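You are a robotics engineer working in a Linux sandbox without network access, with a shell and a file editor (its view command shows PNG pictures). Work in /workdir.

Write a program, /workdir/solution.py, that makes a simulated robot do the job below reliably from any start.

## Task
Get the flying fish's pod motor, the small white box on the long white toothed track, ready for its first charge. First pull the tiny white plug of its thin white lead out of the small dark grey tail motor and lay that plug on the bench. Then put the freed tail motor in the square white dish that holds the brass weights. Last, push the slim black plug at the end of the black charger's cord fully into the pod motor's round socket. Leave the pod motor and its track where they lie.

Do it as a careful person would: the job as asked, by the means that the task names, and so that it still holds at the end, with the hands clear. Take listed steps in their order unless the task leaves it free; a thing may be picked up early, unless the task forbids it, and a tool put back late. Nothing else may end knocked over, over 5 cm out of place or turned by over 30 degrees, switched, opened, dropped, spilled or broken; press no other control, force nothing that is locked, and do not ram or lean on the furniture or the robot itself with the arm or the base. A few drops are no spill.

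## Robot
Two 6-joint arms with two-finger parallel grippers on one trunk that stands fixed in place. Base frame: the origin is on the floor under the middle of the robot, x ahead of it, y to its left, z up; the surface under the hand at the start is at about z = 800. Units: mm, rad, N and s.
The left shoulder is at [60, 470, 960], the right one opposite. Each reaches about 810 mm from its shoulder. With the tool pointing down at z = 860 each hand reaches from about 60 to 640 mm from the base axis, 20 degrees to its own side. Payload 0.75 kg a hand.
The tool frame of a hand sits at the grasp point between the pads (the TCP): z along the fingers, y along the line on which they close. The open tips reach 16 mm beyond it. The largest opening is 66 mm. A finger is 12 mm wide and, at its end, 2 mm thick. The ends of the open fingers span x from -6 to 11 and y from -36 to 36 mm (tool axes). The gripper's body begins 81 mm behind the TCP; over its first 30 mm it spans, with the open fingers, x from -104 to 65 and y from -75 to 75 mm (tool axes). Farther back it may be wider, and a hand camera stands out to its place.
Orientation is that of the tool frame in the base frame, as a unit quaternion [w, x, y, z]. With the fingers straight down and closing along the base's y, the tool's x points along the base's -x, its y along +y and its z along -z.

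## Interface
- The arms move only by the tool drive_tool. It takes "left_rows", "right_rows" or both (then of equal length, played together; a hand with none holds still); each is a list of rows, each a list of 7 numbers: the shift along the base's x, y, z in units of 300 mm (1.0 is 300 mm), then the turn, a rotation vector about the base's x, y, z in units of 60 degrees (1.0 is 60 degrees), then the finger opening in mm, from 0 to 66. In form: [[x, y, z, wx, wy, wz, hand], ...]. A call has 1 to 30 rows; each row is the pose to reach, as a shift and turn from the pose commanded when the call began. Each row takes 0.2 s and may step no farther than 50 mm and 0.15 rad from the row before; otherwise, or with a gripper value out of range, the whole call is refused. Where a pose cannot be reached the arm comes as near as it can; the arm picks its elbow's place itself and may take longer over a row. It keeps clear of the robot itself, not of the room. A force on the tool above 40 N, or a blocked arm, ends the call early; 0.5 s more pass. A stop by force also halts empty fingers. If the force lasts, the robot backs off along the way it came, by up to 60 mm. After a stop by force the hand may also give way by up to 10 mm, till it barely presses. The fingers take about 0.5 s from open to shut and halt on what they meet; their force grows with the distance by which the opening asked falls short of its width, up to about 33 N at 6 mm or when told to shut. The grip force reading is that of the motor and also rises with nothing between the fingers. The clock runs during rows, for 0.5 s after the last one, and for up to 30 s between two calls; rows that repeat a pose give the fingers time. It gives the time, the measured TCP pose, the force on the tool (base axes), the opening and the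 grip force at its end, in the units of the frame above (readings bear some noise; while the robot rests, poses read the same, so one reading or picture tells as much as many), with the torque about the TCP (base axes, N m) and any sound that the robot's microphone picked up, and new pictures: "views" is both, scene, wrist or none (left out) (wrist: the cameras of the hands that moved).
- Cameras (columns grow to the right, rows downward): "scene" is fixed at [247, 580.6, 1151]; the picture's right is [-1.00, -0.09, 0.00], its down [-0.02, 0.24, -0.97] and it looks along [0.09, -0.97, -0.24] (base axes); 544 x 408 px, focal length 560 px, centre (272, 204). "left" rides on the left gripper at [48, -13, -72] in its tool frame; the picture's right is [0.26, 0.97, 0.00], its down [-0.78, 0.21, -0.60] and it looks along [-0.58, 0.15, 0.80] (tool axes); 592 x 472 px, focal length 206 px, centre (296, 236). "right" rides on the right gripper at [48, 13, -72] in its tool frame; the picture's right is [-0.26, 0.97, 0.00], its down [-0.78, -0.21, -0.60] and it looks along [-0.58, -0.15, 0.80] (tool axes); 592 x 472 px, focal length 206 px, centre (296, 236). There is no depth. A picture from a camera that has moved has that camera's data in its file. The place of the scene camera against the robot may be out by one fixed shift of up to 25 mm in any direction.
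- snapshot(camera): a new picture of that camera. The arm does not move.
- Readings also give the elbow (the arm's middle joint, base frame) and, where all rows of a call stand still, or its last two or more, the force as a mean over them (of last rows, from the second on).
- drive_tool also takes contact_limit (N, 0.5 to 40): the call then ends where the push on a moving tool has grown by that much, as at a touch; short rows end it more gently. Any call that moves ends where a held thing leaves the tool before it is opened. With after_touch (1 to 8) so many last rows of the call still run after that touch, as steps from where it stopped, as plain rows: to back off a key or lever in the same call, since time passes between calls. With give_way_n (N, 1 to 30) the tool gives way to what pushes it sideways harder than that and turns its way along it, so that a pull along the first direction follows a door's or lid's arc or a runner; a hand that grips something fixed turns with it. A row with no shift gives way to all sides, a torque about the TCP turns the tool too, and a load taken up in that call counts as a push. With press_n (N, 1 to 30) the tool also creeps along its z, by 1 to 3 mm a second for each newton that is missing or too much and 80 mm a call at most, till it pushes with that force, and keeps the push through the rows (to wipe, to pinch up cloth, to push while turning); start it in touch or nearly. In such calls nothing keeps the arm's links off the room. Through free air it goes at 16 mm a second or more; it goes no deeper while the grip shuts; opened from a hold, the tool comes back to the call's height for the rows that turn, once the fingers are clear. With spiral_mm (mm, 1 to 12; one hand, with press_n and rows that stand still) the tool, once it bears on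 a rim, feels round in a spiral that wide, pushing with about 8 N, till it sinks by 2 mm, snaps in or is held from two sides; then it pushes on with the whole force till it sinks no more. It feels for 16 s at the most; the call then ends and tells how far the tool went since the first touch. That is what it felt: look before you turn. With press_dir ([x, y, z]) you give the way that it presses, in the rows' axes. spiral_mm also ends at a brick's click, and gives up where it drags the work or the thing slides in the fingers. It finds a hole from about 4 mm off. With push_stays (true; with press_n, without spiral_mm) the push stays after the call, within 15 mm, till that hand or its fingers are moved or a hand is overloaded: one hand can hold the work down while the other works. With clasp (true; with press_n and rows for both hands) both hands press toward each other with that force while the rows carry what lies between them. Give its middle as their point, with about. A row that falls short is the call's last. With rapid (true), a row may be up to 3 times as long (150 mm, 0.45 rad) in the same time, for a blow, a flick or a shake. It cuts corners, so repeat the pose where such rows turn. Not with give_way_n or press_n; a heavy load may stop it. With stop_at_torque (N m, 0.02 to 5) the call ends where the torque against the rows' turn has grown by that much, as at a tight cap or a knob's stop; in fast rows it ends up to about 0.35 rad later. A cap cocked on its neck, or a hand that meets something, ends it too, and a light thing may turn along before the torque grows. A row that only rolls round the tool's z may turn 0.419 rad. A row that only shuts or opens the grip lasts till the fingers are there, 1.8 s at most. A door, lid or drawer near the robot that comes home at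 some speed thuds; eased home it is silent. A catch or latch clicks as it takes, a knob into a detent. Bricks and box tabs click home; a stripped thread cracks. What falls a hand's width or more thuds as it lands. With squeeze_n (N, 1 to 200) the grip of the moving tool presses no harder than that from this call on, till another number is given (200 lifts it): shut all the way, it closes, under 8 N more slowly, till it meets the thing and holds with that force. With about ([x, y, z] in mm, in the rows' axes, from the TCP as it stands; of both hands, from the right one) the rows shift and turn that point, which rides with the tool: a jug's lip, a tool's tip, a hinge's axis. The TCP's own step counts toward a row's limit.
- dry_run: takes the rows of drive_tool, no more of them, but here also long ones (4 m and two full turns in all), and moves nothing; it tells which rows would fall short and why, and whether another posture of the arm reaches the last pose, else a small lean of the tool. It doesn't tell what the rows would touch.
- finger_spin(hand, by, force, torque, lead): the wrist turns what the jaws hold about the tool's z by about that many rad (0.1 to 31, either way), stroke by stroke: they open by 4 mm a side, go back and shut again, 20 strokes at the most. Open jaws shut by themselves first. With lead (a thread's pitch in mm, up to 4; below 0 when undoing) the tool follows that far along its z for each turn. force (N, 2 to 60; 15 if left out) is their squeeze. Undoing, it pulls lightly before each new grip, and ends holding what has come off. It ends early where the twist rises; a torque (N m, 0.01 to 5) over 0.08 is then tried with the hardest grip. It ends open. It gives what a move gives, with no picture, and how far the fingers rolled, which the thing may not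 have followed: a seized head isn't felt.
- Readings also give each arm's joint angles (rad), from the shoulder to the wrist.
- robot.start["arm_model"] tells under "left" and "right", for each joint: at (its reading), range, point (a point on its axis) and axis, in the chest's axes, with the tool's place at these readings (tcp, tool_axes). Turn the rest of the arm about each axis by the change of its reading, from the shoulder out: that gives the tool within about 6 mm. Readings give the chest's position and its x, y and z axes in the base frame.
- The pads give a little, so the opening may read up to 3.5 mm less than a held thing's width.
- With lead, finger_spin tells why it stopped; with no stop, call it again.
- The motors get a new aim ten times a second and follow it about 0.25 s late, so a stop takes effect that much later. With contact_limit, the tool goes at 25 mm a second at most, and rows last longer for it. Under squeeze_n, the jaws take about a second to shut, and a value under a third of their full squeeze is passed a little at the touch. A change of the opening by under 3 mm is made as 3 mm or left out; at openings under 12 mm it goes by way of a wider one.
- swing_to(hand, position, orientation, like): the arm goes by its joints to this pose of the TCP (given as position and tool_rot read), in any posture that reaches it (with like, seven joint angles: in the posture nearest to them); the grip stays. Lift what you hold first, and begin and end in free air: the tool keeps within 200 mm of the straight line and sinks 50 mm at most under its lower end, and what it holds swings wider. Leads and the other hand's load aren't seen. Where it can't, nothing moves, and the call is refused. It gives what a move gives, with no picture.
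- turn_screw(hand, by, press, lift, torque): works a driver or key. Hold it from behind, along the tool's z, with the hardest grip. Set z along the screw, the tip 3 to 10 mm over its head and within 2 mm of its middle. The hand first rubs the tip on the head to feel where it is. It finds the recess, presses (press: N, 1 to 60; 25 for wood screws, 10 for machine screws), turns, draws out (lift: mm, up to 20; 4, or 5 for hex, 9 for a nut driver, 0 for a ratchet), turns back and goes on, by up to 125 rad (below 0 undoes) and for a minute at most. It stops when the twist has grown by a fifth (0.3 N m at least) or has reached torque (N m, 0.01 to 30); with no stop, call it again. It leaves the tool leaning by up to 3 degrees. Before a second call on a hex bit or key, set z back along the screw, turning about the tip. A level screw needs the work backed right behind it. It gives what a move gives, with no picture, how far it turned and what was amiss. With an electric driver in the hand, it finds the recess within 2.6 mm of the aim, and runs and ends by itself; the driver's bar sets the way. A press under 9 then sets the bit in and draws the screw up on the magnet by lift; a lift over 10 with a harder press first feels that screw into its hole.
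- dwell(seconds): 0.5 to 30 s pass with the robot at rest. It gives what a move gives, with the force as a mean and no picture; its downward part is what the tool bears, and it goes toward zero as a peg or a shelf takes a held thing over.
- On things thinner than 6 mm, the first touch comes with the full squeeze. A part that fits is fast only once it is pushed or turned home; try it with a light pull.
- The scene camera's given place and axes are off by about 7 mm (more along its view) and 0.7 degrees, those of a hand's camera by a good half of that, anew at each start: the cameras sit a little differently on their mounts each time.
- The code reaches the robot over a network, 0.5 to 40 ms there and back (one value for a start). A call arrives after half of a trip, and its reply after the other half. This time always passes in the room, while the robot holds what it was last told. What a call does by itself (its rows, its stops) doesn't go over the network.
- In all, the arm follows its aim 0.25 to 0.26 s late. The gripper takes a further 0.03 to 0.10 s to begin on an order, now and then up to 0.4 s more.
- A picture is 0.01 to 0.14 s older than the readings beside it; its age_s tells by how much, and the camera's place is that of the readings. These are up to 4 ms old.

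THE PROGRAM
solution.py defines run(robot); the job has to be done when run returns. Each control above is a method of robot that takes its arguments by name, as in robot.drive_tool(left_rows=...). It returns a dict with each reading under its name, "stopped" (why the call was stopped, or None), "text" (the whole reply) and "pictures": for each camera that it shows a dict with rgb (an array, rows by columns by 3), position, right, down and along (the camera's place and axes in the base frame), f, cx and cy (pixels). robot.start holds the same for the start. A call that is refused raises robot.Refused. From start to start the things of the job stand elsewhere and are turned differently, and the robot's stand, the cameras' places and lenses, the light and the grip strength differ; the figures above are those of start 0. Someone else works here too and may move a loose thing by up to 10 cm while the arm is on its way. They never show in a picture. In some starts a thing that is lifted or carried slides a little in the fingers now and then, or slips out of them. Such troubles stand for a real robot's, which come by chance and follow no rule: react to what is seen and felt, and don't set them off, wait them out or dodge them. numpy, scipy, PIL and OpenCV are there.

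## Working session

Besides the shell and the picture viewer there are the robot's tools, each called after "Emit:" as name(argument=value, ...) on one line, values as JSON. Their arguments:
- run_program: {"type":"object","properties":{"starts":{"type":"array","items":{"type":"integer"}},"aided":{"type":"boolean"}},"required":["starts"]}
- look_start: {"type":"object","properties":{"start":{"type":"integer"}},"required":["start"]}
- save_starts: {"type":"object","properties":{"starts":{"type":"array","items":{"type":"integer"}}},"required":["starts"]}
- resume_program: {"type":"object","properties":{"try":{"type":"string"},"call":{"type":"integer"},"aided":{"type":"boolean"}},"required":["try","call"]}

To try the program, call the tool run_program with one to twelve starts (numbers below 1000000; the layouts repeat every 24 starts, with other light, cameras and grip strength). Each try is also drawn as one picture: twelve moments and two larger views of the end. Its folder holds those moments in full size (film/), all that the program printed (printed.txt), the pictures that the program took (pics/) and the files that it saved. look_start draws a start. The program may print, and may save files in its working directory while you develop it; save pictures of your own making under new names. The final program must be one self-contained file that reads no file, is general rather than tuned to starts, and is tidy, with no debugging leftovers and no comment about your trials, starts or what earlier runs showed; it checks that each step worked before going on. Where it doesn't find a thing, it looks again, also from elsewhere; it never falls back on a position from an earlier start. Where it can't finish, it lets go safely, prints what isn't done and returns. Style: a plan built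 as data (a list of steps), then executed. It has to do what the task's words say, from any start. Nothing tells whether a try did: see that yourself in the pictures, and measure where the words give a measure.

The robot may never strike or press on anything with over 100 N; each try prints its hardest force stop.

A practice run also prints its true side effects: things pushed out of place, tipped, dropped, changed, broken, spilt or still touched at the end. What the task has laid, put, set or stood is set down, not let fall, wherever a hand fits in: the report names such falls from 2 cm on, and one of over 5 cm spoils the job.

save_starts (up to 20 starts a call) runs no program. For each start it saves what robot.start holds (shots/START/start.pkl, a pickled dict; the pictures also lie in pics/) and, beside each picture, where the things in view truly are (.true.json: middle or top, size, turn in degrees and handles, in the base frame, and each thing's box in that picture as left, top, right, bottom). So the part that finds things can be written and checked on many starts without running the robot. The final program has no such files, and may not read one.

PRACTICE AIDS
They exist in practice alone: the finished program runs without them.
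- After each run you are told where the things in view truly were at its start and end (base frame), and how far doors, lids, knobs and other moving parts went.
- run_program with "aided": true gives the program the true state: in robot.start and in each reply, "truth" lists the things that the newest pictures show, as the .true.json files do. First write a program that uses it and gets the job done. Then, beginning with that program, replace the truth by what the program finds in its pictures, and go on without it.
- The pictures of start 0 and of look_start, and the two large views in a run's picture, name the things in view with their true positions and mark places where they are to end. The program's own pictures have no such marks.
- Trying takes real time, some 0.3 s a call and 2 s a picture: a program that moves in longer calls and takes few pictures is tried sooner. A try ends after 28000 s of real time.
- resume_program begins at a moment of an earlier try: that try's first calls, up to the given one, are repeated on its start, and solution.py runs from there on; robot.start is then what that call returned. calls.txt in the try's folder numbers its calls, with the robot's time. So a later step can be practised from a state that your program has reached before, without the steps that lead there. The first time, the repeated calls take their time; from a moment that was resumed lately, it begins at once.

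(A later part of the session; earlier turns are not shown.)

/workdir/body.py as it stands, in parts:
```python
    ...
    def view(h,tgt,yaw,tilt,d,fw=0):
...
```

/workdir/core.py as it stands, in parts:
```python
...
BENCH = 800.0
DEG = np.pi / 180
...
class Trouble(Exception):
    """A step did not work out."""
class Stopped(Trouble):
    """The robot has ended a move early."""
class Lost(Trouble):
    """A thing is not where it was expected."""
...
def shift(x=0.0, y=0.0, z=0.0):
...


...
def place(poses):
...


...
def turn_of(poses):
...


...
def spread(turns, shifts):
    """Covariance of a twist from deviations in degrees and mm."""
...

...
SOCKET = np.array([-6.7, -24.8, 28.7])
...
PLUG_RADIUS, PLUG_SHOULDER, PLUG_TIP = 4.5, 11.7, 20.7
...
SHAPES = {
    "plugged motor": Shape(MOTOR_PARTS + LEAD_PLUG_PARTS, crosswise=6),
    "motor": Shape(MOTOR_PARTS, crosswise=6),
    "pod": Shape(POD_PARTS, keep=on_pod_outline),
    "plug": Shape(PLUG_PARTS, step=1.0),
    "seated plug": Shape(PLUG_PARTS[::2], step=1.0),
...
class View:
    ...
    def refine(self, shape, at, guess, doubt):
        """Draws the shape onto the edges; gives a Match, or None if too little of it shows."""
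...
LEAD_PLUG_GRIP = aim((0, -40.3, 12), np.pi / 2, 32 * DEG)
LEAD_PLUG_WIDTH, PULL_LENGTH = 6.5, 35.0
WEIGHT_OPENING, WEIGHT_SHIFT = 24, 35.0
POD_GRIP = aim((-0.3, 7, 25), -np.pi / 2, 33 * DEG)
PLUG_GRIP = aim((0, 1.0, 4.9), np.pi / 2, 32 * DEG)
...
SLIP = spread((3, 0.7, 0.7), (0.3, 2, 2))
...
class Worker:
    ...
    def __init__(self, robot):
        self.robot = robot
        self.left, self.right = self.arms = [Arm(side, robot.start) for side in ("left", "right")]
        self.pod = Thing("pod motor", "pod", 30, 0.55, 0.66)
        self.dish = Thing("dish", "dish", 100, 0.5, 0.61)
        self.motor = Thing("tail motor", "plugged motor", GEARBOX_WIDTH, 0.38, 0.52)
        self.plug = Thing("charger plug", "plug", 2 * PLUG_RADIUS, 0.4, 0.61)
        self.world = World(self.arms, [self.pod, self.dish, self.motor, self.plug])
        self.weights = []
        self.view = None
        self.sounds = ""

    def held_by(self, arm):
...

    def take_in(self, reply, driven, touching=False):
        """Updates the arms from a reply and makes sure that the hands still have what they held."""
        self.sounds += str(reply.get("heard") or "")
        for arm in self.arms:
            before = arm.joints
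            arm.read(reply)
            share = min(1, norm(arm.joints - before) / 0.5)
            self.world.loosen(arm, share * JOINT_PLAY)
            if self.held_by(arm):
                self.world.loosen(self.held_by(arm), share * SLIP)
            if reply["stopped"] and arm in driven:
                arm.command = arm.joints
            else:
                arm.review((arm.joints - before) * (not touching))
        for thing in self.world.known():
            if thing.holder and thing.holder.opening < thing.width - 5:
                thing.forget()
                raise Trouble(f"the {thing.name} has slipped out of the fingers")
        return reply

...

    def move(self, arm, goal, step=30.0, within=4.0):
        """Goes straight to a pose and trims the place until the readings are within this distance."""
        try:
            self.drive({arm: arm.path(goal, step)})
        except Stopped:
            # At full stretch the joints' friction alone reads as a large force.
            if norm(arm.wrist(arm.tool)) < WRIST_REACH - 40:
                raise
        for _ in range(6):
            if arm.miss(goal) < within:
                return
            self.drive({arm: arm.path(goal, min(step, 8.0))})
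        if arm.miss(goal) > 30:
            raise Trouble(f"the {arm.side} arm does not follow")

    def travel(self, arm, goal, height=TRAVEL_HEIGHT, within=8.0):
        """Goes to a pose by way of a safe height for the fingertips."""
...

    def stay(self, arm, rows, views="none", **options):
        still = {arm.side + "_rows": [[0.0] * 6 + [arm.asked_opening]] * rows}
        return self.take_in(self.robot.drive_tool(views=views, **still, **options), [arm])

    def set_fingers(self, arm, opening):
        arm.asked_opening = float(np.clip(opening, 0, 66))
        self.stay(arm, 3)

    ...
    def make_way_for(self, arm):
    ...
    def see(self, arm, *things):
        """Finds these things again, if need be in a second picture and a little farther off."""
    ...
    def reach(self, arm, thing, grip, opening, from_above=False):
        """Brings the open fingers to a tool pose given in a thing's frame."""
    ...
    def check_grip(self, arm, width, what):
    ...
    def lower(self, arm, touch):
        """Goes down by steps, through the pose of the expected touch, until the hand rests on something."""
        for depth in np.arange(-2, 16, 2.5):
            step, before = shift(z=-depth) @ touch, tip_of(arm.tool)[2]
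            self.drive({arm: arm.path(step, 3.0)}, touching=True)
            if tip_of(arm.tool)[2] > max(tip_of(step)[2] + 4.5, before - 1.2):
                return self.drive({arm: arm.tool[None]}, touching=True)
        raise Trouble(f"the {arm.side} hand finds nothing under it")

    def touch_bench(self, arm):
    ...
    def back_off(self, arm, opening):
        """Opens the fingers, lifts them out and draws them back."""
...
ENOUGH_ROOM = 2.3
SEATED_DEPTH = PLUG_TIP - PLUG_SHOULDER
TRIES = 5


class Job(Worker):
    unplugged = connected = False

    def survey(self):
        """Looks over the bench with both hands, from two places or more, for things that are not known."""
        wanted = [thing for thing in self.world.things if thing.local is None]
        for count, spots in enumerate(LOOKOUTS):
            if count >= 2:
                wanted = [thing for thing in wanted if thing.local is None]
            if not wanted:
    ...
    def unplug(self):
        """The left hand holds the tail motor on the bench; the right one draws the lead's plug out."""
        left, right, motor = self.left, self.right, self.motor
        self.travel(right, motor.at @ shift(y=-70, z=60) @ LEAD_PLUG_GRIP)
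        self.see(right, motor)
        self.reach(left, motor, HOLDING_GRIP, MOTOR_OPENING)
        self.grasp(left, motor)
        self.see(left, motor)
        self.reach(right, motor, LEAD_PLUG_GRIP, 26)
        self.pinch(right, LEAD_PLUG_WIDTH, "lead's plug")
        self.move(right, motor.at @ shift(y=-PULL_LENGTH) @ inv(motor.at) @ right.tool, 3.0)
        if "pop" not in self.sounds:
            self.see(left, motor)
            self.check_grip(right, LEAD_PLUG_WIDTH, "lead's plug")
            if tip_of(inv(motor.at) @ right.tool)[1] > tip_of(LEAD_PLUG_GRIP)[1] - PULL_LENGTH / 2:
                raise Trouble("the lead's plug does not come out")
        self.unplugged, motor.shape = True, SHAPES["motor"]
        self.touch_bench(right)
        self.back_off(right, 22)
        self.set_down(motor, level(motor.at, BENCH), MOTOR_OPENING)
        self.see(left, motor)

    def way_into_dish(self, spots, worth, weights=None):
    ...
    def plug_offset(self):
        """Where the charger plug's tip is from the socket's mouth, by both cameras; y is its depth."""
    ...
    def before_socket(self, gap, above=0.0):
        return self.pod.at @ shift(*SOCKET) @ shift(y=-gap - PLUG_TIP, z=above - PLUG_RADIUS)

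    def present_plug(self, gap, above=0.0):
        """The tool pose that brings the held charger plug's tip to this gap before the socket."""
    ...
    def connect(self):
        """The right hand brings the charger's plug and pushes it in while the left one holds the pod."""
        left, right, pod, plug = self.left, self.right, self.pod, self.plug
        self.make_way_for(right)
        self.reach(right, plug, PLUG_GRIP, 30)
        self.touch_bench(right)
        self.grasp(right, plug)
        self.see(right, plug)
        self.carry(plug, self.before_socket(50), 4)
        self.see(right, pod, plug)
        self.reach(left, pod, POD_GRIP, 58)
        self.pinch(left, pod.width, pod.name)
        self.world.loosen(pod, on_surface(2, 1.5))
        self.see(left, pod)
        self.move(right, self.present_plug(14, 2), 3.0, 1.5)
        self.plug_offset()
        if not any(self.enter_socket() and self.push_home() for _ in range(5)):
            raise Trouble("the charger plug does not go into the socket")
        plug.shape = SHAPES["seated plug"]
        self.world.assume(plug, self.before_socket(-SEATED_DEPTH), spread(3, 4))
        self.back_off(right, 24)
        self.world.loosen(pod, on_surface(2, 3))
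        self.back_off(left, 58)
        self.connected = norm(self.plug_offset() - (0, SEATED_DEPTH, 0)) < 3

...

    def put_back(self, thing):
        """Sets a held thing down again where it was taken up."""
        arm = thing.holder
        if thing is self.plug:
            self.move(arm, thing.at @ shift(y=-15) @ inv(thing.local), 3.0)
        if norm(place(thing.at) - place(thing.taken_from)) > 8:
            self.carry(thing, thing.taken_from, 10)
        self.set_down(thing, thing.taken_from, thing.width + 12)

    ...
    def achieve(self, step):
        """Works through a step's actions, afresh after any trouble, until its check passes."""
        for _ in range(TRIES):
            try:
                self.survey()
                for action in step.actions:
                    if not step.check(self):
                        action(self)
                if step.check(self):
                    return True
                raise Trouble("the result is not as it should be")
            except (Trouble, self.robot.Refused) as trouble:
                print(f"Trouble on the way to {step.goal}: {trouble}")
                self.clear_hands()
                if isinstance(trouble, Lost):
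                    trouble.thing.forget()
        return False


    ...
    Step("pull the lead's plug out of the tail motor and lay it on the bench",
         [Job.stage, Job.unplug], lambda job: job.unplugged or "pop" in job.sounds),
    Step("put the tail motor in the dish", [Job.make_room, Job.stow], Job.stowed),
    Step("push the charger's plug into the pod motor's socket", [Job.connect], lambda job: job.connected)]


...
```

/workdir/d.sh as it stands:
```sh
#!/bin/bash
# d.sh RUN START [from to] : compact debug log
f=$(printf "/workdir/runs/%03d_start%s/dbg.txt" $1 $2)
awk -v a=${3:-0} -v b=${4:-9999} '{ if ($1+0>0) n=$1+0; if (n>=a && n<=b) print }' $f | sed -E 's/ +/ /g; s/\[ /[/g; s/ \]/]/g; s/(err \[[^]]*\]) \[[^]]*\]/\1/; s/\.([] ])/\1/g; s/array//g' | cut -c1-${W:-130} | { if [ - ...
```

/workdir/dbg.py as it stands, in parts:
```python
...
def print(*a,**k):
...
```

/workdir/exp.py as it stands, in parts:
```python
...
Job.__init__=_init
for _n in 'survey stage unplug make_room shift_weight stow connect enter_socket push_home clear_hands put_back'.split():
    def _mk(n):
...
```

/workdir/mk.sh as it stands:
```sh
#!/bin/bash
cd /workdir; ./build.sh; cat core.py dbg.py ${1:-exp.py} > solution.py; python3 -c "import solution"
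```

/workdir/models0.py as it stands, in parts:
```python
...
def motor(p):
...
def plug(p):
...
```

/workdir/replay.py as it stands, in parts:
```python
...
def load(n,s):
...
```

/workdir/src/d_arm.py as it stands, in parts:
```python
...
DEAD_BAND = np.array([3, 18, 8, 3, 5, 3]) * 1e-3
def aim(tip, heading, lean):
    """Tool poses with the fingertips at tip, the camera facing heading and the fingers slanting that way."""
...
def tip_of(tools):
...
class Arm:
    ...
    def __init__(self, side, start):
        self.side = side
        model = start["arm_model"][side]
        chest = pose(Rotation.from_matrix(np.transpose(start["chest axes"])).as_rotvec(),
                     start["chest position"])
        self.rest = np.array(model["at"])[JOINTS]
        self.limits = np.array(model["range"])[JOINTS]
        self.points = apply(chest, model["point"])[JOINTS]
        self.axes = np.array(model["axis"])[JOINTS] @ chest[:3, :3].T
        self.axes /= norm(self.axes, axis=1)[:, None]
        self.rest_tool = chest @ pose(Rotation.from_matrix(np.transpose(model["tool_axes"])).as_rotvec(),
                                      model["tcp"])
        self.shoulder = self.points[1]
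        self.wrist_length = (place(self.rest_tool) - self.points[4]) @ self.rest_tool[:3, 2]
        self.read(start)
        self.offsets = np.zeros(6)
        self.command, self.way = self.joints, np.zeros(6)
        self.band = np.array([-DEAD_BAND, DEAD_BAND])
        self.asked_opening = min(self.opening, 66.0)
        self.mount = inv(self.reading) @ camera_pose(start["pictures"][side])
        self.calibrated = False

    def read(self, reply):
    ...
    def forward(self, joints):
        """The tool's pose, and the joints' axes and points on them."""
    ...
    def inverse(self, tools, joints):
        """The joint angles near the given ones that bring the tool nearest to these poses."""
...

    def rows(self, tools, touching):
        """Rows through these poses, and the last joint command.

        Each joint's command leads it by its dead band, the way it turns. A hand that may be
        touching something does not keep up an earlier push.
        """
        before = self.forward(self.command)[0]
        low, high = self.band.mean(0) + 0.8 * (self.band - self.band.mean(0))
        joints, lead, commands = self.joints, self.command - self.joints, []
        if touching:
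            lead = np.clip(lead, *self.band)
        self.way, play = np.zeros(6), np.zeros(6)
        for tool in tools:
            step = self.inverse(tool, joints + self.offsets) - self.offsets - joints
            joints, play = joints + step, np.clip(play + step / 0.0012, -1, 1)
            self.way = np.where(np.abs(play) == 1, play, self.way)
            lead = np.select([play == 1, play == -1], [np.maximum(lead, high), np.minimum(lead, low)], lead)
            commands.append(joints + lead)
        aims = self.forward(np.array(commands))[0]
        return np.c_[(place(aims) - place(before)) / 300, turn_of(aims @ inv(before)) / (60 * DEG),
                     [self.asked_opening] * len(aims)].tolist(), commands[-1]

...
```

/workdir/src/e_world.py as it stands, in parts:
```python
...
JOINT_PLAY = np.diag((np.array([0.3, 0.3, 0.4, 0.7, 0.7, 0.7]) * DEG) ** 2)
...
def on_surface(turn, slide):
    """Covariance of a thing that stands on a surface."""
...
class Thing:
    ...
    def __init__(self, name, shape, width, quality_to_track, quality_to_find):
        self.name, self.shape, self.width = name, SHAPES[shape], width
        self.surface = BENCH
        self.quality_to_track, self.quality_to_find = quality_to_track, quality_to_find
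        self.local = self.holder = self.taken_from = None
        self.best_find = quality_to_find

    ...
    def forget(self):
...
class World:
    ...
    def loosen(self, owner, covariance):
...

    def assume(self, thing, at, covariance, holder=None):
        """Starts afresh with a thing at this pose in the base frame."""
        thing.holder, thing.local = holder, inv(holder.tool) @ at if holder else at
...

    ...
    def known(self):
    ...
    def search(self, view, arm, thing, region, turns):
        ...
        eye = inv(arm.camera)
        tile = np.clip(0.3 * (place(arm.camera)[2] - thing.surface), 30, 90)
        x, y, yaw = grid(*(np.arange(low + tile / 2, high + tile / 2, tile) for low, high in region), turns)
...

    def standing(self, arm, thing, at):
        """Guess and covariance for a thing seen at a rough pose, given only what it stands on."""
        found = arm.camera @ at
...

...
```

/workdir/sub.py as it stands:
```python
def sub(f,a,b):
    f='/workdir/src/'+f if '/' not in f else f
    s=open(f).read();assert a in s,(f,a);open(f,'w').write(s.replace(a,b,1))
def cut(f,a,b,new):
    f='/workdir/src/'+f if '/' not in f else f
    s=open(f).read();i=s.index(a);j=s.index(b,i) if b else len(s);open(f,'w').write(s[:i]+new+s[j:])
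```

```bash
cd /workdir; ls runs | tail -12; grep -n "== connect" runs/022_start2/dbg.txt; W=170 ./d.sh 22 2 | awk '/== connect/{c++} c==1' | head -120
```

```text
018_start0
019_start0
020_start1
021_start0
021_start1
022_start2
022_start3
022_start4
022_start5
022_start6
022_start7
999_start0
171:== connect t 255.2
309:== connect t 421.9
== connect t 255.2
145 mv l n1 t257 [511.1 121.9 893.7] err [-0.8 1.2 -1.3] F [-0 -1 -9] w 31.1
147 mv l n30 t264 [297.2 278.6 988.2] err [2.2 -3.3 3.2] F [10 -9 4] w 31.1
148 mv r n27 t270 [419.2 -237.8 885.5] err [-2 -3.8 -9.5] F [3 2 6] w 29.5
149 mv r n2 t272 [419.2 -235.2 840] err [-1.9 -1.2 -3] F [4 1 6] w 29.5
150 look r | char d147 q0.76 s1.00 e1.4/0.8 m0
151 mv r n4 t274 [415.8 -218.4 816.4] err [-5.5 0.3 -1.9] F [-12 -6 4] w 29.5
152 mv r n1 t275 [420.3 -218.5 817.9] err [-1 0.3 -0.4] F [-13 -3 2] w 29.5
153 look r | char d123 q0.74 s1.00 e0.4/0.1 m0
154 mv r n4 t278 [420.5 -209.9 805.8] err [-0.7 0.4 1] F [-11 -6 4] w 29.5
155 look r | char d111 q0.73 s1.00 e0.2/0.2 m0
156 mv r n1 t279 [422.3 -208.8 805.9] err [1.3 1 0.9] F [-2 -2 4] w 29.5
157 mv r n2 t280 [421 -208.9 803.3] err [0.1 0.9 0.8] F [-8 -3 4] w 29.5
158 mv r n2 t282 [421.8 -209.1 803] err [0.9 0.6 3] F [11 2 11] w 29.8
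159 mv r n2 t283 [421.9 -209.1 803] err [1 0.6 5.5] F [-6 -7 12] w 29.8
160 mv r n1 t284 [421.9 -209.1 803] err [-0 -0 -0] F [-8 -5 6] w 30.0
161 fingers r 0 -> 7.6 33.0 [421.8 -208.1 803.2] F [-0 -2 6]
162 look r | char d108 q0.61 s0.38 e0.9/0.3 m1
163 mv r n2 t287 [420.4 -207.6 832.8] err [-1.5 0.5 1.2] F [-2 1 -9] w 7.6
164 mv r n6 t289 [389.9 -67.5 824.3] err [-3.4 -0.2 -7.4] F [-10 -10 3] w 7.6
165 mv r n2 t290 [395 -67 833.3] err [1.7 0.4 1.7] F [2 2 -6] w 7.6
166 look r | pod d172 q0.84 s0.67 e1.8/0.8 m1 | char d108 q0.58 s0.45 e2.9/0.9 m2
167 mv l n28 t298 [396.4 62.2 878.6] err [-3.1 4.8 -16.4] F [2 -0 6] w 58.1
168 mv l n3 t299 [395.6 56.3 892.9] err [-3.9 -1.1 -2.1] F [-1 -2 -10] w 58.1
169 mv l n2 t300 [398.8 58.9 862.6] err [-0.7 1.5 -0.2] F [2 -1 5] w 58.1
170 look l | pod d168 q0.93 s1.00 e3.2/0.3 m1
171 mv l n4 t303 [395.9 43.6 836.2] err [-3.6 2.1 -2.3] F [-10 11 4] w 58.1
172 mv l n1 t304 [399.3 39.9 837.1] err [-0.1 -1.5 -1.4] F [-12 10 3] w 58.1
173 look l | pod d140 q0.92 s1.00 e0.5/0.1 m0
174 mv l n4 t306 [397.8 33.1 825] err [-1.5 0.4 -0.1] F [-10 10 4] w 58.1
175 mv l n1 t307 [398.7 31.2 825.1] err [-0.7 -1.5 -0] F [-12 10 4] w 58.1
176 mv l n1 t308 [397 35.7 821] err [-2.3 3 -4.1] F [-1 -1 3] w 58.1
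177 mv l n2 t309 [400.1 32.9 824.6] err [0.7 0.2 -0.5] F [0 0 -7] w 58.1
178 look l | pod d127 q0.90 s1.00 e0.2/0.1 m0
179 fingers l 0 -> 29.5 32.1 [400.7 32 826.2] F [1 -3 -2]
180 look l | pod d128 q0.88 s0.92 e3.0/3.1 m9
181 mv r n12 t316 [391.5 -38.3 830.6] err [1.1 -2.4 0.6] F [-11 -13 2] w 7.6
182 mv r n1 t317 [389.1 -36.2 829.2] err [-1.3 -0.4 -0.8] F [0 0 5] w 7.6
183 look r | pod d149 q0.83 s0.68 e3.9/0.6 m3 | char d108 q0.68 s0.47 e0.8/1.6 m0
184 look l | pod d130 q0.88 s0.88 e3.0/0.5 m10 | char d132 q0.61 s0.60 e1.7/1.9 m1
 REL [-3.1 -12.7 -3] [3.3 0.7 -0.2]
== enter_socket t 318.6
185 mv r n4 t321 [387 -31.8 828.3] err [-3.9 -2.9 -2.4] F [-12 -12 1] w 7.6
186 mv r n2 t322 [391.6 -28.4 830.2] err [0.8 0.6 -0.5] F [-11 -12 2] w 7.6
187 look r | pod d144 q0.79 s0.70 e1.8/0.2 m1 | char d110 q0.69 s0.48 e0.2/0.6 m0
188 look l | pod d129 q0.87 s0.82 e2.3/0.3 m6 | char d125 q0.55 s0.61 e0.1/0.2 m0
 REL [0.4 -4.5 -0.4] [0.6 -0.2 -0.1]
189 mv r n2 t325 [391.5 -26.4 829.8] err [0.8 -0.5 0.4] F [-12 -13 1] w 7.6
190 look r | pod d143 q0.81 s0.69 e0.7/0.1 m1 | char d109 q0.71 s0.48 e0.1/0.2 m0
191 look l | pod d128 q0.87 s0.81 e1.1/0.2 m3 | char d123 q0.55 s0.60 e0.3/0.4 m0
 REL [0.8 -2.9 -0.1] [-0.2 -0.1 -0.1]
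192 mv r n9 t330 [392.7 -20 828] err [1.5 -3.1 -1.4] F [-12 -16 2] w 7.6
193 look r | pod d139 q0.82 s0.62 e2.8/0.3 m3 | char d110 q0.59 s0.48 e0.3/0.4 m0
194 look l | pod d128 q0.87 s0.80 e2.0/0.3 m5 | char d123 q0.53 s0.59 e0.2/0.6 m0
 REL [-0.3 1.1 -1.8] [0.2 0.1 -0.2]
 -> False
== enter_socket t 332.5
195 mv r n3 t334 [391.9 -24.2 831.3] err [-0.4 2.5 0.8] F [13 13 -5] w 7.6
196 mv r n1 t335 [392.1 -26.9 830.2] err [-0.1 -0.1 -0.3] F [7 9 -6] w 7.6
197 look r | pod d144 q0.79 s0.69 e1.2/0.1 m2 | char d109 q0.67 s0.49 e0.3/0.2 m0
198 look l | pod d128 q0.88 s0.82 e1.4/0.1 m4 | char d125 q0.50 s0.61 e0.7/0.7 m1
 REL [0.3 -5.7 0.2] [1 0.4 0.1]
199 mv r n2 t339 [392.5 -24.9 830.5] err [0.5 -0.8 0.7] F [-12 -13 1] w 7.4
200 mv r n1 t340 [392.8 -24.1 830.3] err [0.9 0 0.6] F [-13 -14 1] w 7.4
201 look r | pod d142 q0.80 s0.68 e0.9/0.2 m1 | char d109 q0.65 s0.47 e0.1/0.2 m0
202 look l | pod d128 q0.88 s0.82 e1.0/0.2 m2 | char d123 q0.52 s0.60 e0.6/0.3 m0
 REL [0.7 -2 -0.4] [0.3 0.1 0]
203 mv r n9 t345 [393.8 -17.9 828.8] err [1.7 -2.6 -1.3] F [-13 -17 2] w 7.4
204 look r | pod d138 q0.82 s0.63 e2.8/0.4 m4 | char d110 q0.57 s0.47 e0.2/0.4 m0
205 look l | pod d128 q0.89 s0.81 e1.7/0.2 m3 | char d122 q0.54 s0.59 e0.3/0.2 m0
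 REL [-0.1 1.4 -1.4] [0.1 0.4 -0.1]
 -> False
== enter_socket t 346.5
206 mv r n3 t348 [395.6 -24.5 830] err [2.2 0.8 -1] F [14 14 -5] w 7.4
207 mv r n1 t349 [393.4 -25.9 830.8] err [0 -0.6 -0.2] F [15 14 -4] w 7.4
208 look r | pod d143 q0.78 s0.70 e2.5/0.2 m8 | char d109 q0.64 s0.46 e0.2/0.2 m0
209 look l | pod d128 q0.89 s0.82 e2.1/0.2 m6 | char d124 q0.54 s0.62 e1.0/0.9 m1
 REL [1 -4.7 0.2] [1.3 -0.1 -0.5]
210 mv r n2 t353 [392.1 -22.9 831.2] err [-0.9 0.3 1] F [-12 -13 0] w 7.4
211 mv r n1 t354 [393.2 -22.8 830.3] err [0.3 0.4 0.1] F [-12 -14 1] w 7.4
212 look r | pod d141 q0.82 s0.65 e0.9/0.1 m1 | char d110 q0.64 s0.46 e0.1/0.1 m0
213 look l | pod d128 q0.89 s0.82 e1.5/0.1 m3 | char d123 q0.55 s0.59 e0.1/0.3 m0
 REL [0.9 -1.9 -0.5] [0 -0.2 -0.2]
214 mv r n1 t357 [390.7 -23.2 828.3] err [-2 0.2 -2] F [13 13 -5] w 7.4
215 mv r n2 t358 [391.7 -23.2 830] err [-1 0.2 -0.3] F [-3 -1 -9] w 7.4
216 mv r n1 t359 [393.3 -23.3 830.6] err [0.6 0.1 0.3] F [9 12 -4] w 7.4
217 look r | pod d141 q0.81 s0.67 e0.9/0.2 m1 | char d110 q0.63 s0.47 e0.1/0.1 m0
218 look l | pod d127 q0.88 s0.82 e0.7/0.2 m1 | char d123 q0.51 s0.60 e0.4/0.3 m0
 REL [0.7 -2.6 -0.1] [0.4 0.1 0]
219 mv r n9 t364 [393.6 -17.4 830.5] err [0.8 -2.8 0.1] F [-13 -18 2] w 7.4
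220 look r | pod d139 q0.83 s0.62 e1.9/0.3 m2 | char d110 q0.56 s0.46 e0.1/0.1 m0
221 look l | pod d127 q0.89 s0.81 e1.2/0.2 m2 | char d121 q0.54 s0.59 e0.6/0.6 m0
 REL [-0.2 1.8 -0.6] [-0.4 0 -0.2]
 -> True
== push_home t 365.8
223 look r | pod d131 q0.81 s0.61 e15.0/1.0 m42 | char d111 q0.53 s0.45 e0.5/0.4 m0
224 look l | pod d126 q0.88 s0.80 e4.8/0.9 m12 | char d123 q0.38 s0.55 e2.5/0.6 m3 X
 REL [-0.3 3.4 -4.6] [-2 0.6 -1.7]
 -> False
== enter_socket t 371.1
225 mv r n4 t373 [403.7 -6.2 827.6] err [-0.7 9.4 -4.1] F [15 7 -5] w 7.4
226 mv r n4 t375 [400 -10.4 834.9] err [-4.4 5.2 3.2] F [14 10 -6] w 7.1
227 mv r n3 t376 [398.4 -11.8 830.5] err [-6 3.8 -1.2] F [-8 -9 4] w 7.1
228 mv r n3 t377 [400.5 -11.5 831] err [-3.9 4.2 -0.7] F [-18 -14 2] w 7.1
229 mv r n2 t378 [400.5 -13.5 832.5] err [-3.9 2.1 0.9] F [10 16 -4] w 7.1
230 mv r n2 t380 [403.5 -13.3 833.1] err [-1 2.3 1.5] F [-21 -15 2] w 7.1
231 mv r n1 t380 [403.8 -13.7 832.7] err [-0.6 2 1] F [1 7 6] w 7.1
232 look r | pod d144 q0.79 s0.64 e8.5/1.7 m26 | char d111 q0.49 s0.43 e1.2/0.9 m3
233 look l | pod d128 q0.89 s0.79 e8.9/1.3 m56 X | char d119 q0.32 s0.74 e6.5/1.6 m14 X
 REL [1.6 2 -0.1] [1.9 -0.3 -1]
234 mv r n4 t384 [406.3 -10.3 830.9] err [1 2.6 0.7] F [-16 -7 0] w 7.1
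 ! 235 stopped in row 3 (right hand): the held thing left the tool; the commanded pose is now the measured one ['stopped in row 3 (right hand): the held thing left the to
Trouble on the way to push the charger's plug into the pod motor's socket: the charger plug has slipped out of the fingers
== clear_hands t 385.9
236 fingers r 14 -> 14.0 0.0 [414.3 -20.7 829.5] F [-4 -3 -0]
237 mv r n5 t389 [414.2 -24.6 854.7] err [-0.1 -3.9 0.2] F [-2 -2 -8] w 14.0
238 mv r n3 t390 [427.5 -50.3 886.5] err [14.6 -11.5 -0.2] F [15 13 -3] w 14.0
239 mv r n3 t392 [415.6 -41.3 887.4] err [2.7 -2.5 0.7] F [13 13 -2] w 14.0
240 mv r n1 t392 [416.3 -40 895.1] err [0.6 1.3 0.1] F [-2 -2 -8] w 14.0
241 mv r n26 t398 [299.7 -282.2 995.5] err [4.7 -0.1 10.5] F [8 9 4] w 14.0
```

```bash
cd /workdir; W=170 ./d.sh 22 3 | awk '/== connect/{c++} c==1' | tail -45; cat t12.py
```

```text
174 look l | pod d130 q0.89 s0.87 e2.2/5.7 m10
175 mv r n12 t308 [337.9 -87.3 831] err [1.4 -1.4 0.2] F [-8 -9 4] w 7.5
176 mv r n1 t309 [335.9 -86.8 829] err [-0.6 -0.9 -1.8] F [3 0 6] w 7.5
177 mv r n1 t310 [336.6 -85.7 830.6] err [0.1 0.1 -0.2] F [0 2 -9] w 7.5
178 look r | pod d138 q0.79 s0.64 e1.0/0.5 m1 | char d98 q0.69 s0.40 e0.1/0.4 m0
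179 look l | pod d130 q0.88 s0.81 e0.9/0.2 m2 | char d127 q0.60 s0.56 e1.7/1.3 m1
 REL [0.8 -13.2 3] [-0.8 0.5 -0.1]
== enter_socket t 311.7
180 mv r n3 t314 [338.8 -76.2 830.5] err [1.6 1.6 2] F [-3 -5 5] w 7.5
181 mv r n1 t314 [336.8 -76.4 829.1] err [-0.3 1.4 0.6] F [1 2 4] w 7.5
182 look r | pod d133 q0.80 s0.68 e0.5/0.2 m0 | char d97 q0.70 s0.39 e0.2/0.3 m0
183 look l | pod d129 q0.88 s0.77 e0.6/0.1 m1 | char d123 q0.59 s0.54 e0.3/0.3 m0
 REL [-1 -4.7 1.4] [0.2 0.1 0.5]
184 mv r n2 t318 [337.4 -75.9 826.5] err [-0.1 -0.8 -0.7] F [-9 -10 3] w 7.5
185 look r | pod d130 q0.79 s0.66 e0.3/0.2 m0 | char d96 q0.70 s0.39 e0.1/0.1 m0
186 look l | pod d129 q0.88 s0.76 e0.4/0.1 m1 | char d123 q0.49 s0.56 e0.1/0.3 m0
 REL [0.5 -3.2 -0.4] [-0.1 0.1 -0.4]
187 mv r n10 t323 [338.8 -69.7 827.1] err [0.3 -3.3 -0.1] F [-11 -15 4] w 7.5
188 look r | pod d128 q0.80 s0.59 e1.4/0.1 m1 | char d97 q0.55 s0.39 e0.0/0.3 m0
189 look l | pod d130 q0.88 s0.75 e0.8/0.1 m1 | char d121 q0.52 s0.54 e0.1/0.5 m0
 REL [-0.3 2.2 -0.1] [-0.6 0.2 -0.3]
 -> True
== push_home t 325.1
 ! 190 None ['heard: snap']
 -> True
191 fingers r 24 -> 24.0 0.0 [337.7 -54.3 825.1] F [-7 -11 4]
192 mv r n5 t332 [338.9 -53.7 839.3] err [1.2 0.5 -10.8] F [0 -0 -9] w 23.8
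193 mv r n3 t333 [337.6 -69 872.6] err [0.3 2.4 3.1] F [9 12 -6] w 23.8
194 fingers l 58 -> 58.3 0.0 [351.6 -20.1 825] F [-2 2 -0]
195 mv l n5 t337 [350.4 -21.6 848.9] err [-1.2 -1.4 -1.1] F [-2 2 -9] w 58.3
196 mv l n3 t338 [353 -4.9 881.9] err [2 -2.5 3.7] F [12 -15 -5] w 58.3
197 look r | pod d171 q0.70 s0.93 e1.6/0.3 m0 | char d141 q0.63 s1.00 e1.4/0.3 m0
198 look l | pod d188 q0.90 s1.00 e0.8/0.4 m0 | char d176 q0.57 s1.00 e0.9/0.5 m0
 REL [-0.2 10.2 -1.8] [-0.3 -0.3 0]
== clear_hands t 340.1
199 mv r n1 t342 [337.4 -71.5 893.2] err [0.8 -0.4 -1.8] F [-0 0 -9] w 23.8
200 mv r n28 t348 [290.2 -279 989.8] err [-4.8 2.9 4.8] F [8 9 5] w 23.8
201 mv l n1 t349 [355.8 -5.7 895.7] err [3.3 -2.2 0.7] F [1 -2 -8] w 58.3
202 mv l n27 t355 [289.7 274.7 993.7] err [-5.3 -7.4 8.7] F [7 -11 5] w 58.3
The job is done.
est pod motor [350.3 -28.7 800.1] -5.7
est dish [497.4 75.6 800] 80.1
est tail motor [473.5 79.1 804.5] -9.5
est charger plug [340.1 -63.1 822.8] -5.7
offsets [([-0.5, -0.3, 0.7, 3.3, -1.2, -2.7]), ([-0.5, -0.2, 0.5, 0.9, -0.2, -0.6])] calls 203 real 354
from zm import *
import glob,collections
np.set_printoptions(precision=2,suppress=True,linewidth=200)
seat=shift(*SOCKET)@shift(y=-PLUG_SHOULDER,z=-PLUG_RADIUS)
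Q=collections.defaultdict(list)
for run,start in [(21,1)]+[(22,s) for s in range(2,8)]:
    L=load(run,start)
    for n,k,e in L:
        for t in e.get('tracks',[]):
            if t['at'] is not None: Q[t['name'],t['side'],bool(t['held'])].append(t['q'])
    pos=[i for i,(n,k,e) in enumerate(L) if any(t['shape']=='seated plug' for t in e.get('tracks',[]))][:2]
    neg=[i for i,(n,k,e) in enumerate(L) if i<170 and any(t['name']=='pod motor' and t['ok'] and norm(place(t['at']))<230 for t in e.get('tracks',[]))][::3]
    for lab,ids in (('POS',pos),('neg',neg)):
        o=[]
        for i,v,t in views(run,start,'pod motor',ids):
            at=t['at']@seat;m=v.refine(SHAPES['seated plug'],at,at,spread(1,(.3,2,.3)))
            pts=np.c_[np.zeros(12),np.linspace(-16,3,12),np.full(12,4.5)];side=np.vstack([pts+(x,0,0) for x in (-2,0,2)])
            g=sample(v.grey,v.project(apply(at,side)));top=np.median(sample(v.grey,v.project(apply(t['at'],box((-12,12),(-15,0),[38.4])))))
            o.append('%s q%.2f y%.1f g%.2f b%.2f'%(t['side'][0],m.quality if m else 0,place(inv(at)@m.at)[1] if m else 0,np.median(g)/top,np.median(g)/np.median(v.grey[:160])))
        print(start,lab,' | '.join(o))
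for k,q in sorted(Q.items()): print(k,len(q),np.percentile(q,[0,2,5,20,50,100]))
```

```bash
cd /workdir; grep -n "Trouble\|Not done" runs/022_start*/dbg.txt | cut -c1-260; grep -h "press_n" runs/022_start3/calls.txt | cut -c1-200; python3 - <<'E'
import pickle
L=pickle.load(open('runs/022_start3/log.pkl','rb'))
print(L[190][2]['text'])
print(L[190][2].keys())
E
```

```text
runs/022_start2/dbg.txt:283:Trouble on the way to push the charger's plug into the pod motor's socket: the charger plug has slipped out of the fingers
runs/022_start5/dbg.txt:115:Trouble on the way to put the tail motor in the dish: row 1 steps farther than a row can; nothing moved
runs/022_start5/dbg.txt:141:Trouble on the way to put the tail motor in the dish: the dish is not where it was expected
runs/022_start5/dbg.txt:170:Trouble on the way to put the tail motor in the dish: row 1 steps farther than a row can; nothing moved
runs/022_start5/dbg.txt:314:Trouble on the way to push the charger's plug into the pod motor's socket: the result is not as it should be
runs/022_start5/dbg.txt:360:Trouble on the way to push the charger's plug into the pod motor's socket: the pod motor is not where it was expected
runs/022_start5/dbg.txt:420:Trouble on the way to push the charger's plug into the pod motor's socket: the place is out of the right arm's reach
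runs/022_start5/dbg.txt:459:Trouble on the way to push the charger's plug into the pod motor's socket: the place is out of the right arm's reach
runs/022_start5/dbg.txt:496:Trouble on the way to push the charger's plug into the pod motor's socket: the right fingers stand at 20.8 mm on the charger plug
runs/022_start5/dbg.txt:504:Not done: push the charger's plug into the pod motor's socket
runs/022_start6/dbg.txt:207:Trouble on the way to push the charger's plug into the pod motor's socket: the left fingers stand at 33.6 mm on the pod motor
clock: 328.6
left_position: [350.9, -5.0, 831.2]
left_tool_rot: [-0.193, -0.678, 0.685, -0.186]
left_wrist_force: [-2.8, 9.5, 5.2]
left_mean force: [-1.67, 7.4, 4.17]
left_torque: [-0.33, -0.06, 0.07]
left_grip_width: 30.1
left_grip_force: 32.6
left_joint angles: [0.902, 0.625, 0.0, 1.534, 0.588, 0.632, 2.044]
left_elbow: [199.0, 294.1, 1168.9]
right_position: [339.4, -68.8, 836.0]
right_tool_rot: [-0.173, 0.719, 0.644, 0.196]
right_wrist_force: [-11.0, -22.5, 7.5]
right_mean force: [-11.7, -21.4, 7.56]
right_torque: [0.19, -0.29, -0.25]
right_grip_width: 7.7
right_grip_force: 32.6
right_joint angles: [0.845, 0.428, 0.0, 1.871, 0.667, 0.487, 1.984]
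right_elbow: [179.0, -336.1, 1208.0]
right joints allow a turn about the tool's z of: [1.047, -5.061]
chest position: [-0.2, 0.0, 960.2]
chest axes: [[1.0, 0.0, 0.0003], [0.0, 1.0, 0.0001], [-0.0003, -0.0001, 1.0]]
heard: snap
dict_keys(['stopped', 'text', 'clock', 'left_position', 'left_tool_rot', 'left_wrist_force', 'left_mean force', 'left_torque', 'left_grip_width', 'left_grip_force', 'left_joint angles', 'left_elbow', 'right_position', 'right_tool_rot', 'right_wrist_force', 'right_mean force', 'right_torque', 'right_grip_width', 'right_grip_force', 'right_joint angles', 'right_elbow', "right joints allow a turn about the tool's z of", 'chest position', 'chest axes', 'heard', 'pictures'])
```

```bash
cd /workdir; cp -r src src_bak6; cat > e1.py <<'E'
from sub import *
cut('d_arm.py','    def rows(self',None,'''    def one_row(self, command, target):
        """The joint command that comes as near to the target as one row can."""
        start, end = self.forward(np.array([command, target]))[0]
        size = max(norm(place(end) - place(start)) / 45, norm(turn_of(end @ inv(start))) / 0.11, 1)
        return command + (target - command) / size

    def relax(self):
        """Drops, from the next rows on, what the command asks beyond the joints' dead bands."""
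        self.lead = np.clip(self.lead, *self.band)

    def rows(self, tools):
        """Rows through these poses, and the last joint command.

        Each joint's command leads it by its dead band, the way it turns, or by as much as it did before.
        """
        low, high = self.band.mean(0) + 0.8 * (self.band - self.band.mean(0))
        joints, lead, commands = self.joints, self.lead, [self.command]
        self.way, play = np.zeros(6), np.zeros(6)
        for tool in tools:
            step = self.inverse(tool, joints + self.offsets) - self.offsets - joints
            joints, play = joints + step, np.clip(play + step / 0.0012, -1, 1)
            self.way = np.where(np.abs(play) == 1, play, self.way)
            lead = np.select([play == 1, play == -1], [np.maximum(lead, high), np.minimum(lead, low)], lead)
            commands.append(self.one_row(commands[-1], joints + lead))
        before, *aims = self.forward(np.array(commands))[0]
        return [[*(place(at) - place(before)) / 300, *turn_of(at @ inv(before)) / (60 * DEG),
                 self.asked_opening] for at in aims], commands[-1]

    def review(self, moved):
        """Learns the edges of the dead bands from how far the joints trail their command in free air."""
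        far = np.abs(moved) > 0.05
        for edge, way in enumerate((-1, 1)):
            slid = (self.way == way) & (way * moved > 0.004)
            error = slid * (self.lead - self.band[edge])
            self.band += far * error
            self.band[edge] += ~far * error / 2
            width = np.clip(self.band[1] - self.band[0], 1.4 * DEAD_BAND, 3 * DEAD_BAND)
            self.band[1 - edge] = self.band[edge] - way * width
        self.band += far * (self.lead - np.clip(self.lead, *self.band))
''')
sub('d_arm.py','self.command, self.way = self.joints, np.zeros(6)','self.command, self.lead, self.way = self.joints, np.zeros(6), np.zeros(6)')
cut('g_worker.py','    def take_in(','    def move(','''    def take_in(self, reply, commands):
        """Updates the arms from a reply and makes sure that the hands still have what they held."""
        self.sounds += str(reply.get("heard") or "")
        for arm in self.arms:
            before = arm.joints
            arm.read(reply)
            if arm in commands:
                arm.command = arm.joints if reply["stopped"] else commands[arm]
            arm.lead = arm.command - arm.joints
            share = min(1, norm(arm.joints - before) / 0.5)
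            self.world.loosen(arm, share * JOINT_PLAY)
            if self.held_by(arm):
                self.world.loosen(self.held_by(arm), share * SLIP)
        for thing in self.world.known():
            if thing.holder and thing.holder.opening < thing.width - 5:
                thing.forget()
                raise Trouble(f"the {thing.name} has slipped out of the fingers")
        if reply["stopped"]:
            raise Stopped(f"a move was stopped: {reply['stopped']}")
        return reply

    def drive(self, paths, touching=False):
        """Plays tool paths, {arm: poses}, together."""
        length = max(map(len, paths.values()))
        for first in range(0, length, 28):
            indices = [*range(first, min(first + 28, length))]
            indices.append(indices[-1])
            rows, commands, before = {}, {}, {arm: arm.joints for arm in paths}
            for arm, path in paths.items():
                rows[arm.side + "_rows"], commands[arm] = arm.rows(path[np.minimum(indices, len(path) - 1)])
            self.take_in(self.robot.drive_tool(views="none", **rows), commands)
            for arm in () if touching else paths:
                arm.review(arm.joints - before[arm])

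    def ease_off(self, *arms):
        """Lets hands that touch something stop pushing on it."""
        for arm in arms:
            arm.relax()
        self.drive({arm: arm.tool[None] for arm in arms}, touching=True)

''')
cut('g_worker.py','    def stay(','    def set_fingers','''    def stay(self, arm, rows, views="none"):
        still = {arm.side + "_rows": [[0.0] * 6 + [arm.asked_opening]] * rows}
        return self.take_in(self.robot.drive_tool(views=views, **still), {arm: arm.command})

''')
sub('g_worker.py','''            self.drive({arm: arm.path(step, 3.0)}, touching=True)
''','''            arm.relax()
            self.drive({arm: arm.path(step, 3.0)}, touching=True)
''')
sub('g_worker.py','return self.drive({arm: arm.tool[None]}, touching=True)','return self.ease_off(arm)')
sub('g_worker.py','"pod", 30, 0.55, 0.66','"pod", 30, 0.6, 0.66')
sub('g_worker.py','"dish", 100, 0.5, 0.61','"dish", 100, 0.43, 0.61')
sub('g_worker.py','GEARBOX_WIDTH, 0.38, 0.52','GEARBOX_WIDTH, 0.4, 0.52')
sub('g_worker.py','2 * PLUG_RADIUS, 0.4, 0.61','2 * PLUG_RADIUS, 0.4, 0.63')
sub('f_plan.py','POD_GRIP = aim((-0.3, 7, 25)','POD_GRIP = aim((-0.3, 12.5, 25)')
s=open('src/e_world.py').read().replace('        self.surface = BENCH\n','').replace('thing.surface','BENCH');open('src/e_world.py','w').write(s)
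sub('e_world.py','''"""Guess and covariance for a thing seen at a rough pose, given only what it stands on."""''','''"""Guess and covariance for a thing seen at a rough pose, given only that it stands on the bench."""''')
# steps
sub('h_steps.py','unplugged = connected = False','unplugged = pushed = connected = False')
sub('h_steps.py','''SEATED_DEPTH = PLUG_TIP - PLUG_SHOULDER
''','''SEATED_DEPTH = PLUG_TIP - PLUG_SHOULDER
SEAT = shift(*SOCKET) @ shift(y=-PLUG_SHOULDER, z=-PLUG_RADIUS)
''')
sub('h_steps.py','''        return self.pod.at @ shift(*SOCKET) @ shift(y=-gap - PLUG_TIP, z=above - PLUG_RADIUS)''','''        return self.pod.at @ SEAT @ shift(y=-gap - SEATED_DEPTH, z=above)''')
sub('h_steps.py','''        self.make_way_for(right)
        self.reach(right, plug''','''        if self.pushed:
            return
        self.make_way_for(right)
        self.reach(right, plug''')
cut('h_steps.py','''        plug.shape = SHAPES["seated plug"]''','    def put_back','''        self.pushed = True
        self.world.assume(plug, pod.at @ SEAT, spread(3, 4))
        self.back_off(right, 24)
        self.world.loosen(pod, on_surface(2, 3))
        self.back_off(left, 58)

    def enter_socket(self):
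        """Lines the plug up and feeds its tip in; tells whether it is still in line."""
        right = self.right
        self.move(right, self.present_plug(6, 1), 3.0, 1.5)
        self.plug_offset()
        for _ in range(8):
            self.move(right, self.present_plug(3), 1.5, 1.0)
            if norm(self.plug_offset()[::2]) < 0.9:
                break
        self.drive({right: right.path(self.present_plug(-6), 1.0)}, touching=True)
        self.world.loosen(self.pod, on_surface(0.5, 1))
        self.world.loosen(self.plug, spread(1, 1))
        return norm(self.plug_offset()[::2]) < 2

    def push(self):
        """Both hands push against each other along the socket, harder and harder, until the plug snaps."""
        left, right = self.arms
        stand, home = left.tool, self.present_plug(-SEATED_DEPTH - 1)
        self.sounds = ""
        with contextlib.suppress(Stopped):
            for _ in range(8):
                self.drive({left: left.path(stand, 2.0), right: right.path(home, 2.0)}, touching=True)
                if "snap" in self.sounds or max(norm(left.force), norm(right.force)) > 34:
                    break
        self.ease_off(left, right)
        self.world.loosen(self.pod, on_surface(1.5, 3))
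        self.world.loosen(self.plug, spread(1.5, 2))

    def push_home(self):
        """Pushes as long as the plug's tip is in the socket; tells whether the plug is home."""
        for _ in range(3):
            self.push()
            if "snap" in self.sounds:
                return True
            depth = self.plug_offset()[1]
            if depth < 2:
                return False
        return depth > SEATED_DEPTH - 1

    def check_connection(self):
        """Looks from either hand, near and farther off, whether the charger plug sits in the socket."""
        sides = (self.right, SEAT @ PLUG_GRIP), (self.left, POD_GRIP)
        for distance, (arm, grip) in itertools.product((78, 115), sides):
            self.travel(arm, self.pod.at @ grip @ shift(z=-distance), BENCH + 80, 15.0)
            self.see(arm, self.pod)
            seat = inv(arm.camera) @ self.pod.at @ SEAT
            match = self.view.refine(SHAPES["seated plug"], seat, seat, spread(1, (0.3, 2, 0.3)))
            if match and match.quality > 0.35 and abs(place(inv(seat) @ match.at)[1]) < 2.5:
                self.connected = True
                return
        self.pushed = False
        raise Lost(self.plug)

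''')
sub('h_steps.py','''[Job.connect], lambda job: job.connected)]''','''
         [Job.connect, Job.check_connection], lambda job: job.connected)]''')
sub('h_steps.py','''socket", 
''','''socket",
''')
cut('h_steps.py','''        self.move(right, motor.at @ shift(y=-PULL_LENGTH)''','        self.touch_bench(right)\n        self.back_off(right, 22)','''        try:
            self.move(right, motor.at @ shift(y=-PULL_LENGTH) @ inv(motor.at) @ right.tool, 3.0)
            if "pop" not in self.sounds:
                self.see(left, motor)
                self.check_grip(right, LEAD_PLUG_WIDTH, "lead's plug")
                if tip_of(inv(motor.at) @ right.tool)[1] > tip_of(LEAD_PLUG_GRIP)[1] - PULL_LENGTH / 2:
                    raise Trouble("the lead's plug does not come out")
                self.unplugged = True
        finally:
            if self.unplugged or "pop" in self.sounds:
                self.unplugged, motor.shape = True, SHAPES["motor"]
''')
sub('h_steps.py','''lambda job: job.unplugged or "pop" in job.sounds)''','''lambda job: job.unplugged)''')
sub('h_steps.py','''                if isinstance(trouble, Lost):
                    trouble.thing.forget()
''','''                self.world.unsettle()
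                if isinstance(trouble, Lost):
                    trouble.thing.forget()
''')
sub('e_world.py','''    def assume(self''','''    def unsettle(self):
        """Allows for all having shifted a little, as after a bump."""
        for arm in self.arms:
            self.loosen(arm, JOINT_PLAY)
        for thing in self.things:
            self.loosen(thing, on_surface(5, 5))

    def assume(self''')
E
python3 e1.py; sed -i 's/enter_socket push_home/enter_socket push_home push check_connection/' exp.py; ./mk.sh; grep -n "def run" -B12 core.py | head -30
```

```text
1446-# ---------------------------------------------------------------- the plan
1447-
1448-Step = collections.namedtuple("Step", "goal actions check")
1449-
1450-PLAN = [
1451-    Step("pull the lead's plug out of the tail motor and lay it on the bench",
1452-         [Job.stage, Job.unplug], lambda job: job.unplugged),
1453-    Step("put the tail motor in the dish", [Job.make_room, Job.stow], Job.stowed),
1454-    Step("push the charger's plug into the pod motor's socket",
1455-         [Job.connect, Job.check_connection], lambda job: job.connected)]
1456-
1457-
1458:def run(robot):
```

```bash
cd /workdir; cat > e1.py <<'E'
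from sub import *
sub('g_worker.py','''        if reply["stopped"]:
            raise Stopped(f"a move was stopped: {reply['stopped']}")
        return reply
''','''        return reply
''')
sub('g_worker.py','''            self.take_in(self.robot.drive_tool(views="none", **rows), commands)
''','''            reply = self.take_in(self.robot.drive_tool(views="none", **rows), commands)
            if reply["stopped"]:
                raise Stopped(f"a move was stopped: {reply['stopped']}")
''')
E
python3 e1.py; ./mk.sh; nproc
```

```text
2
```

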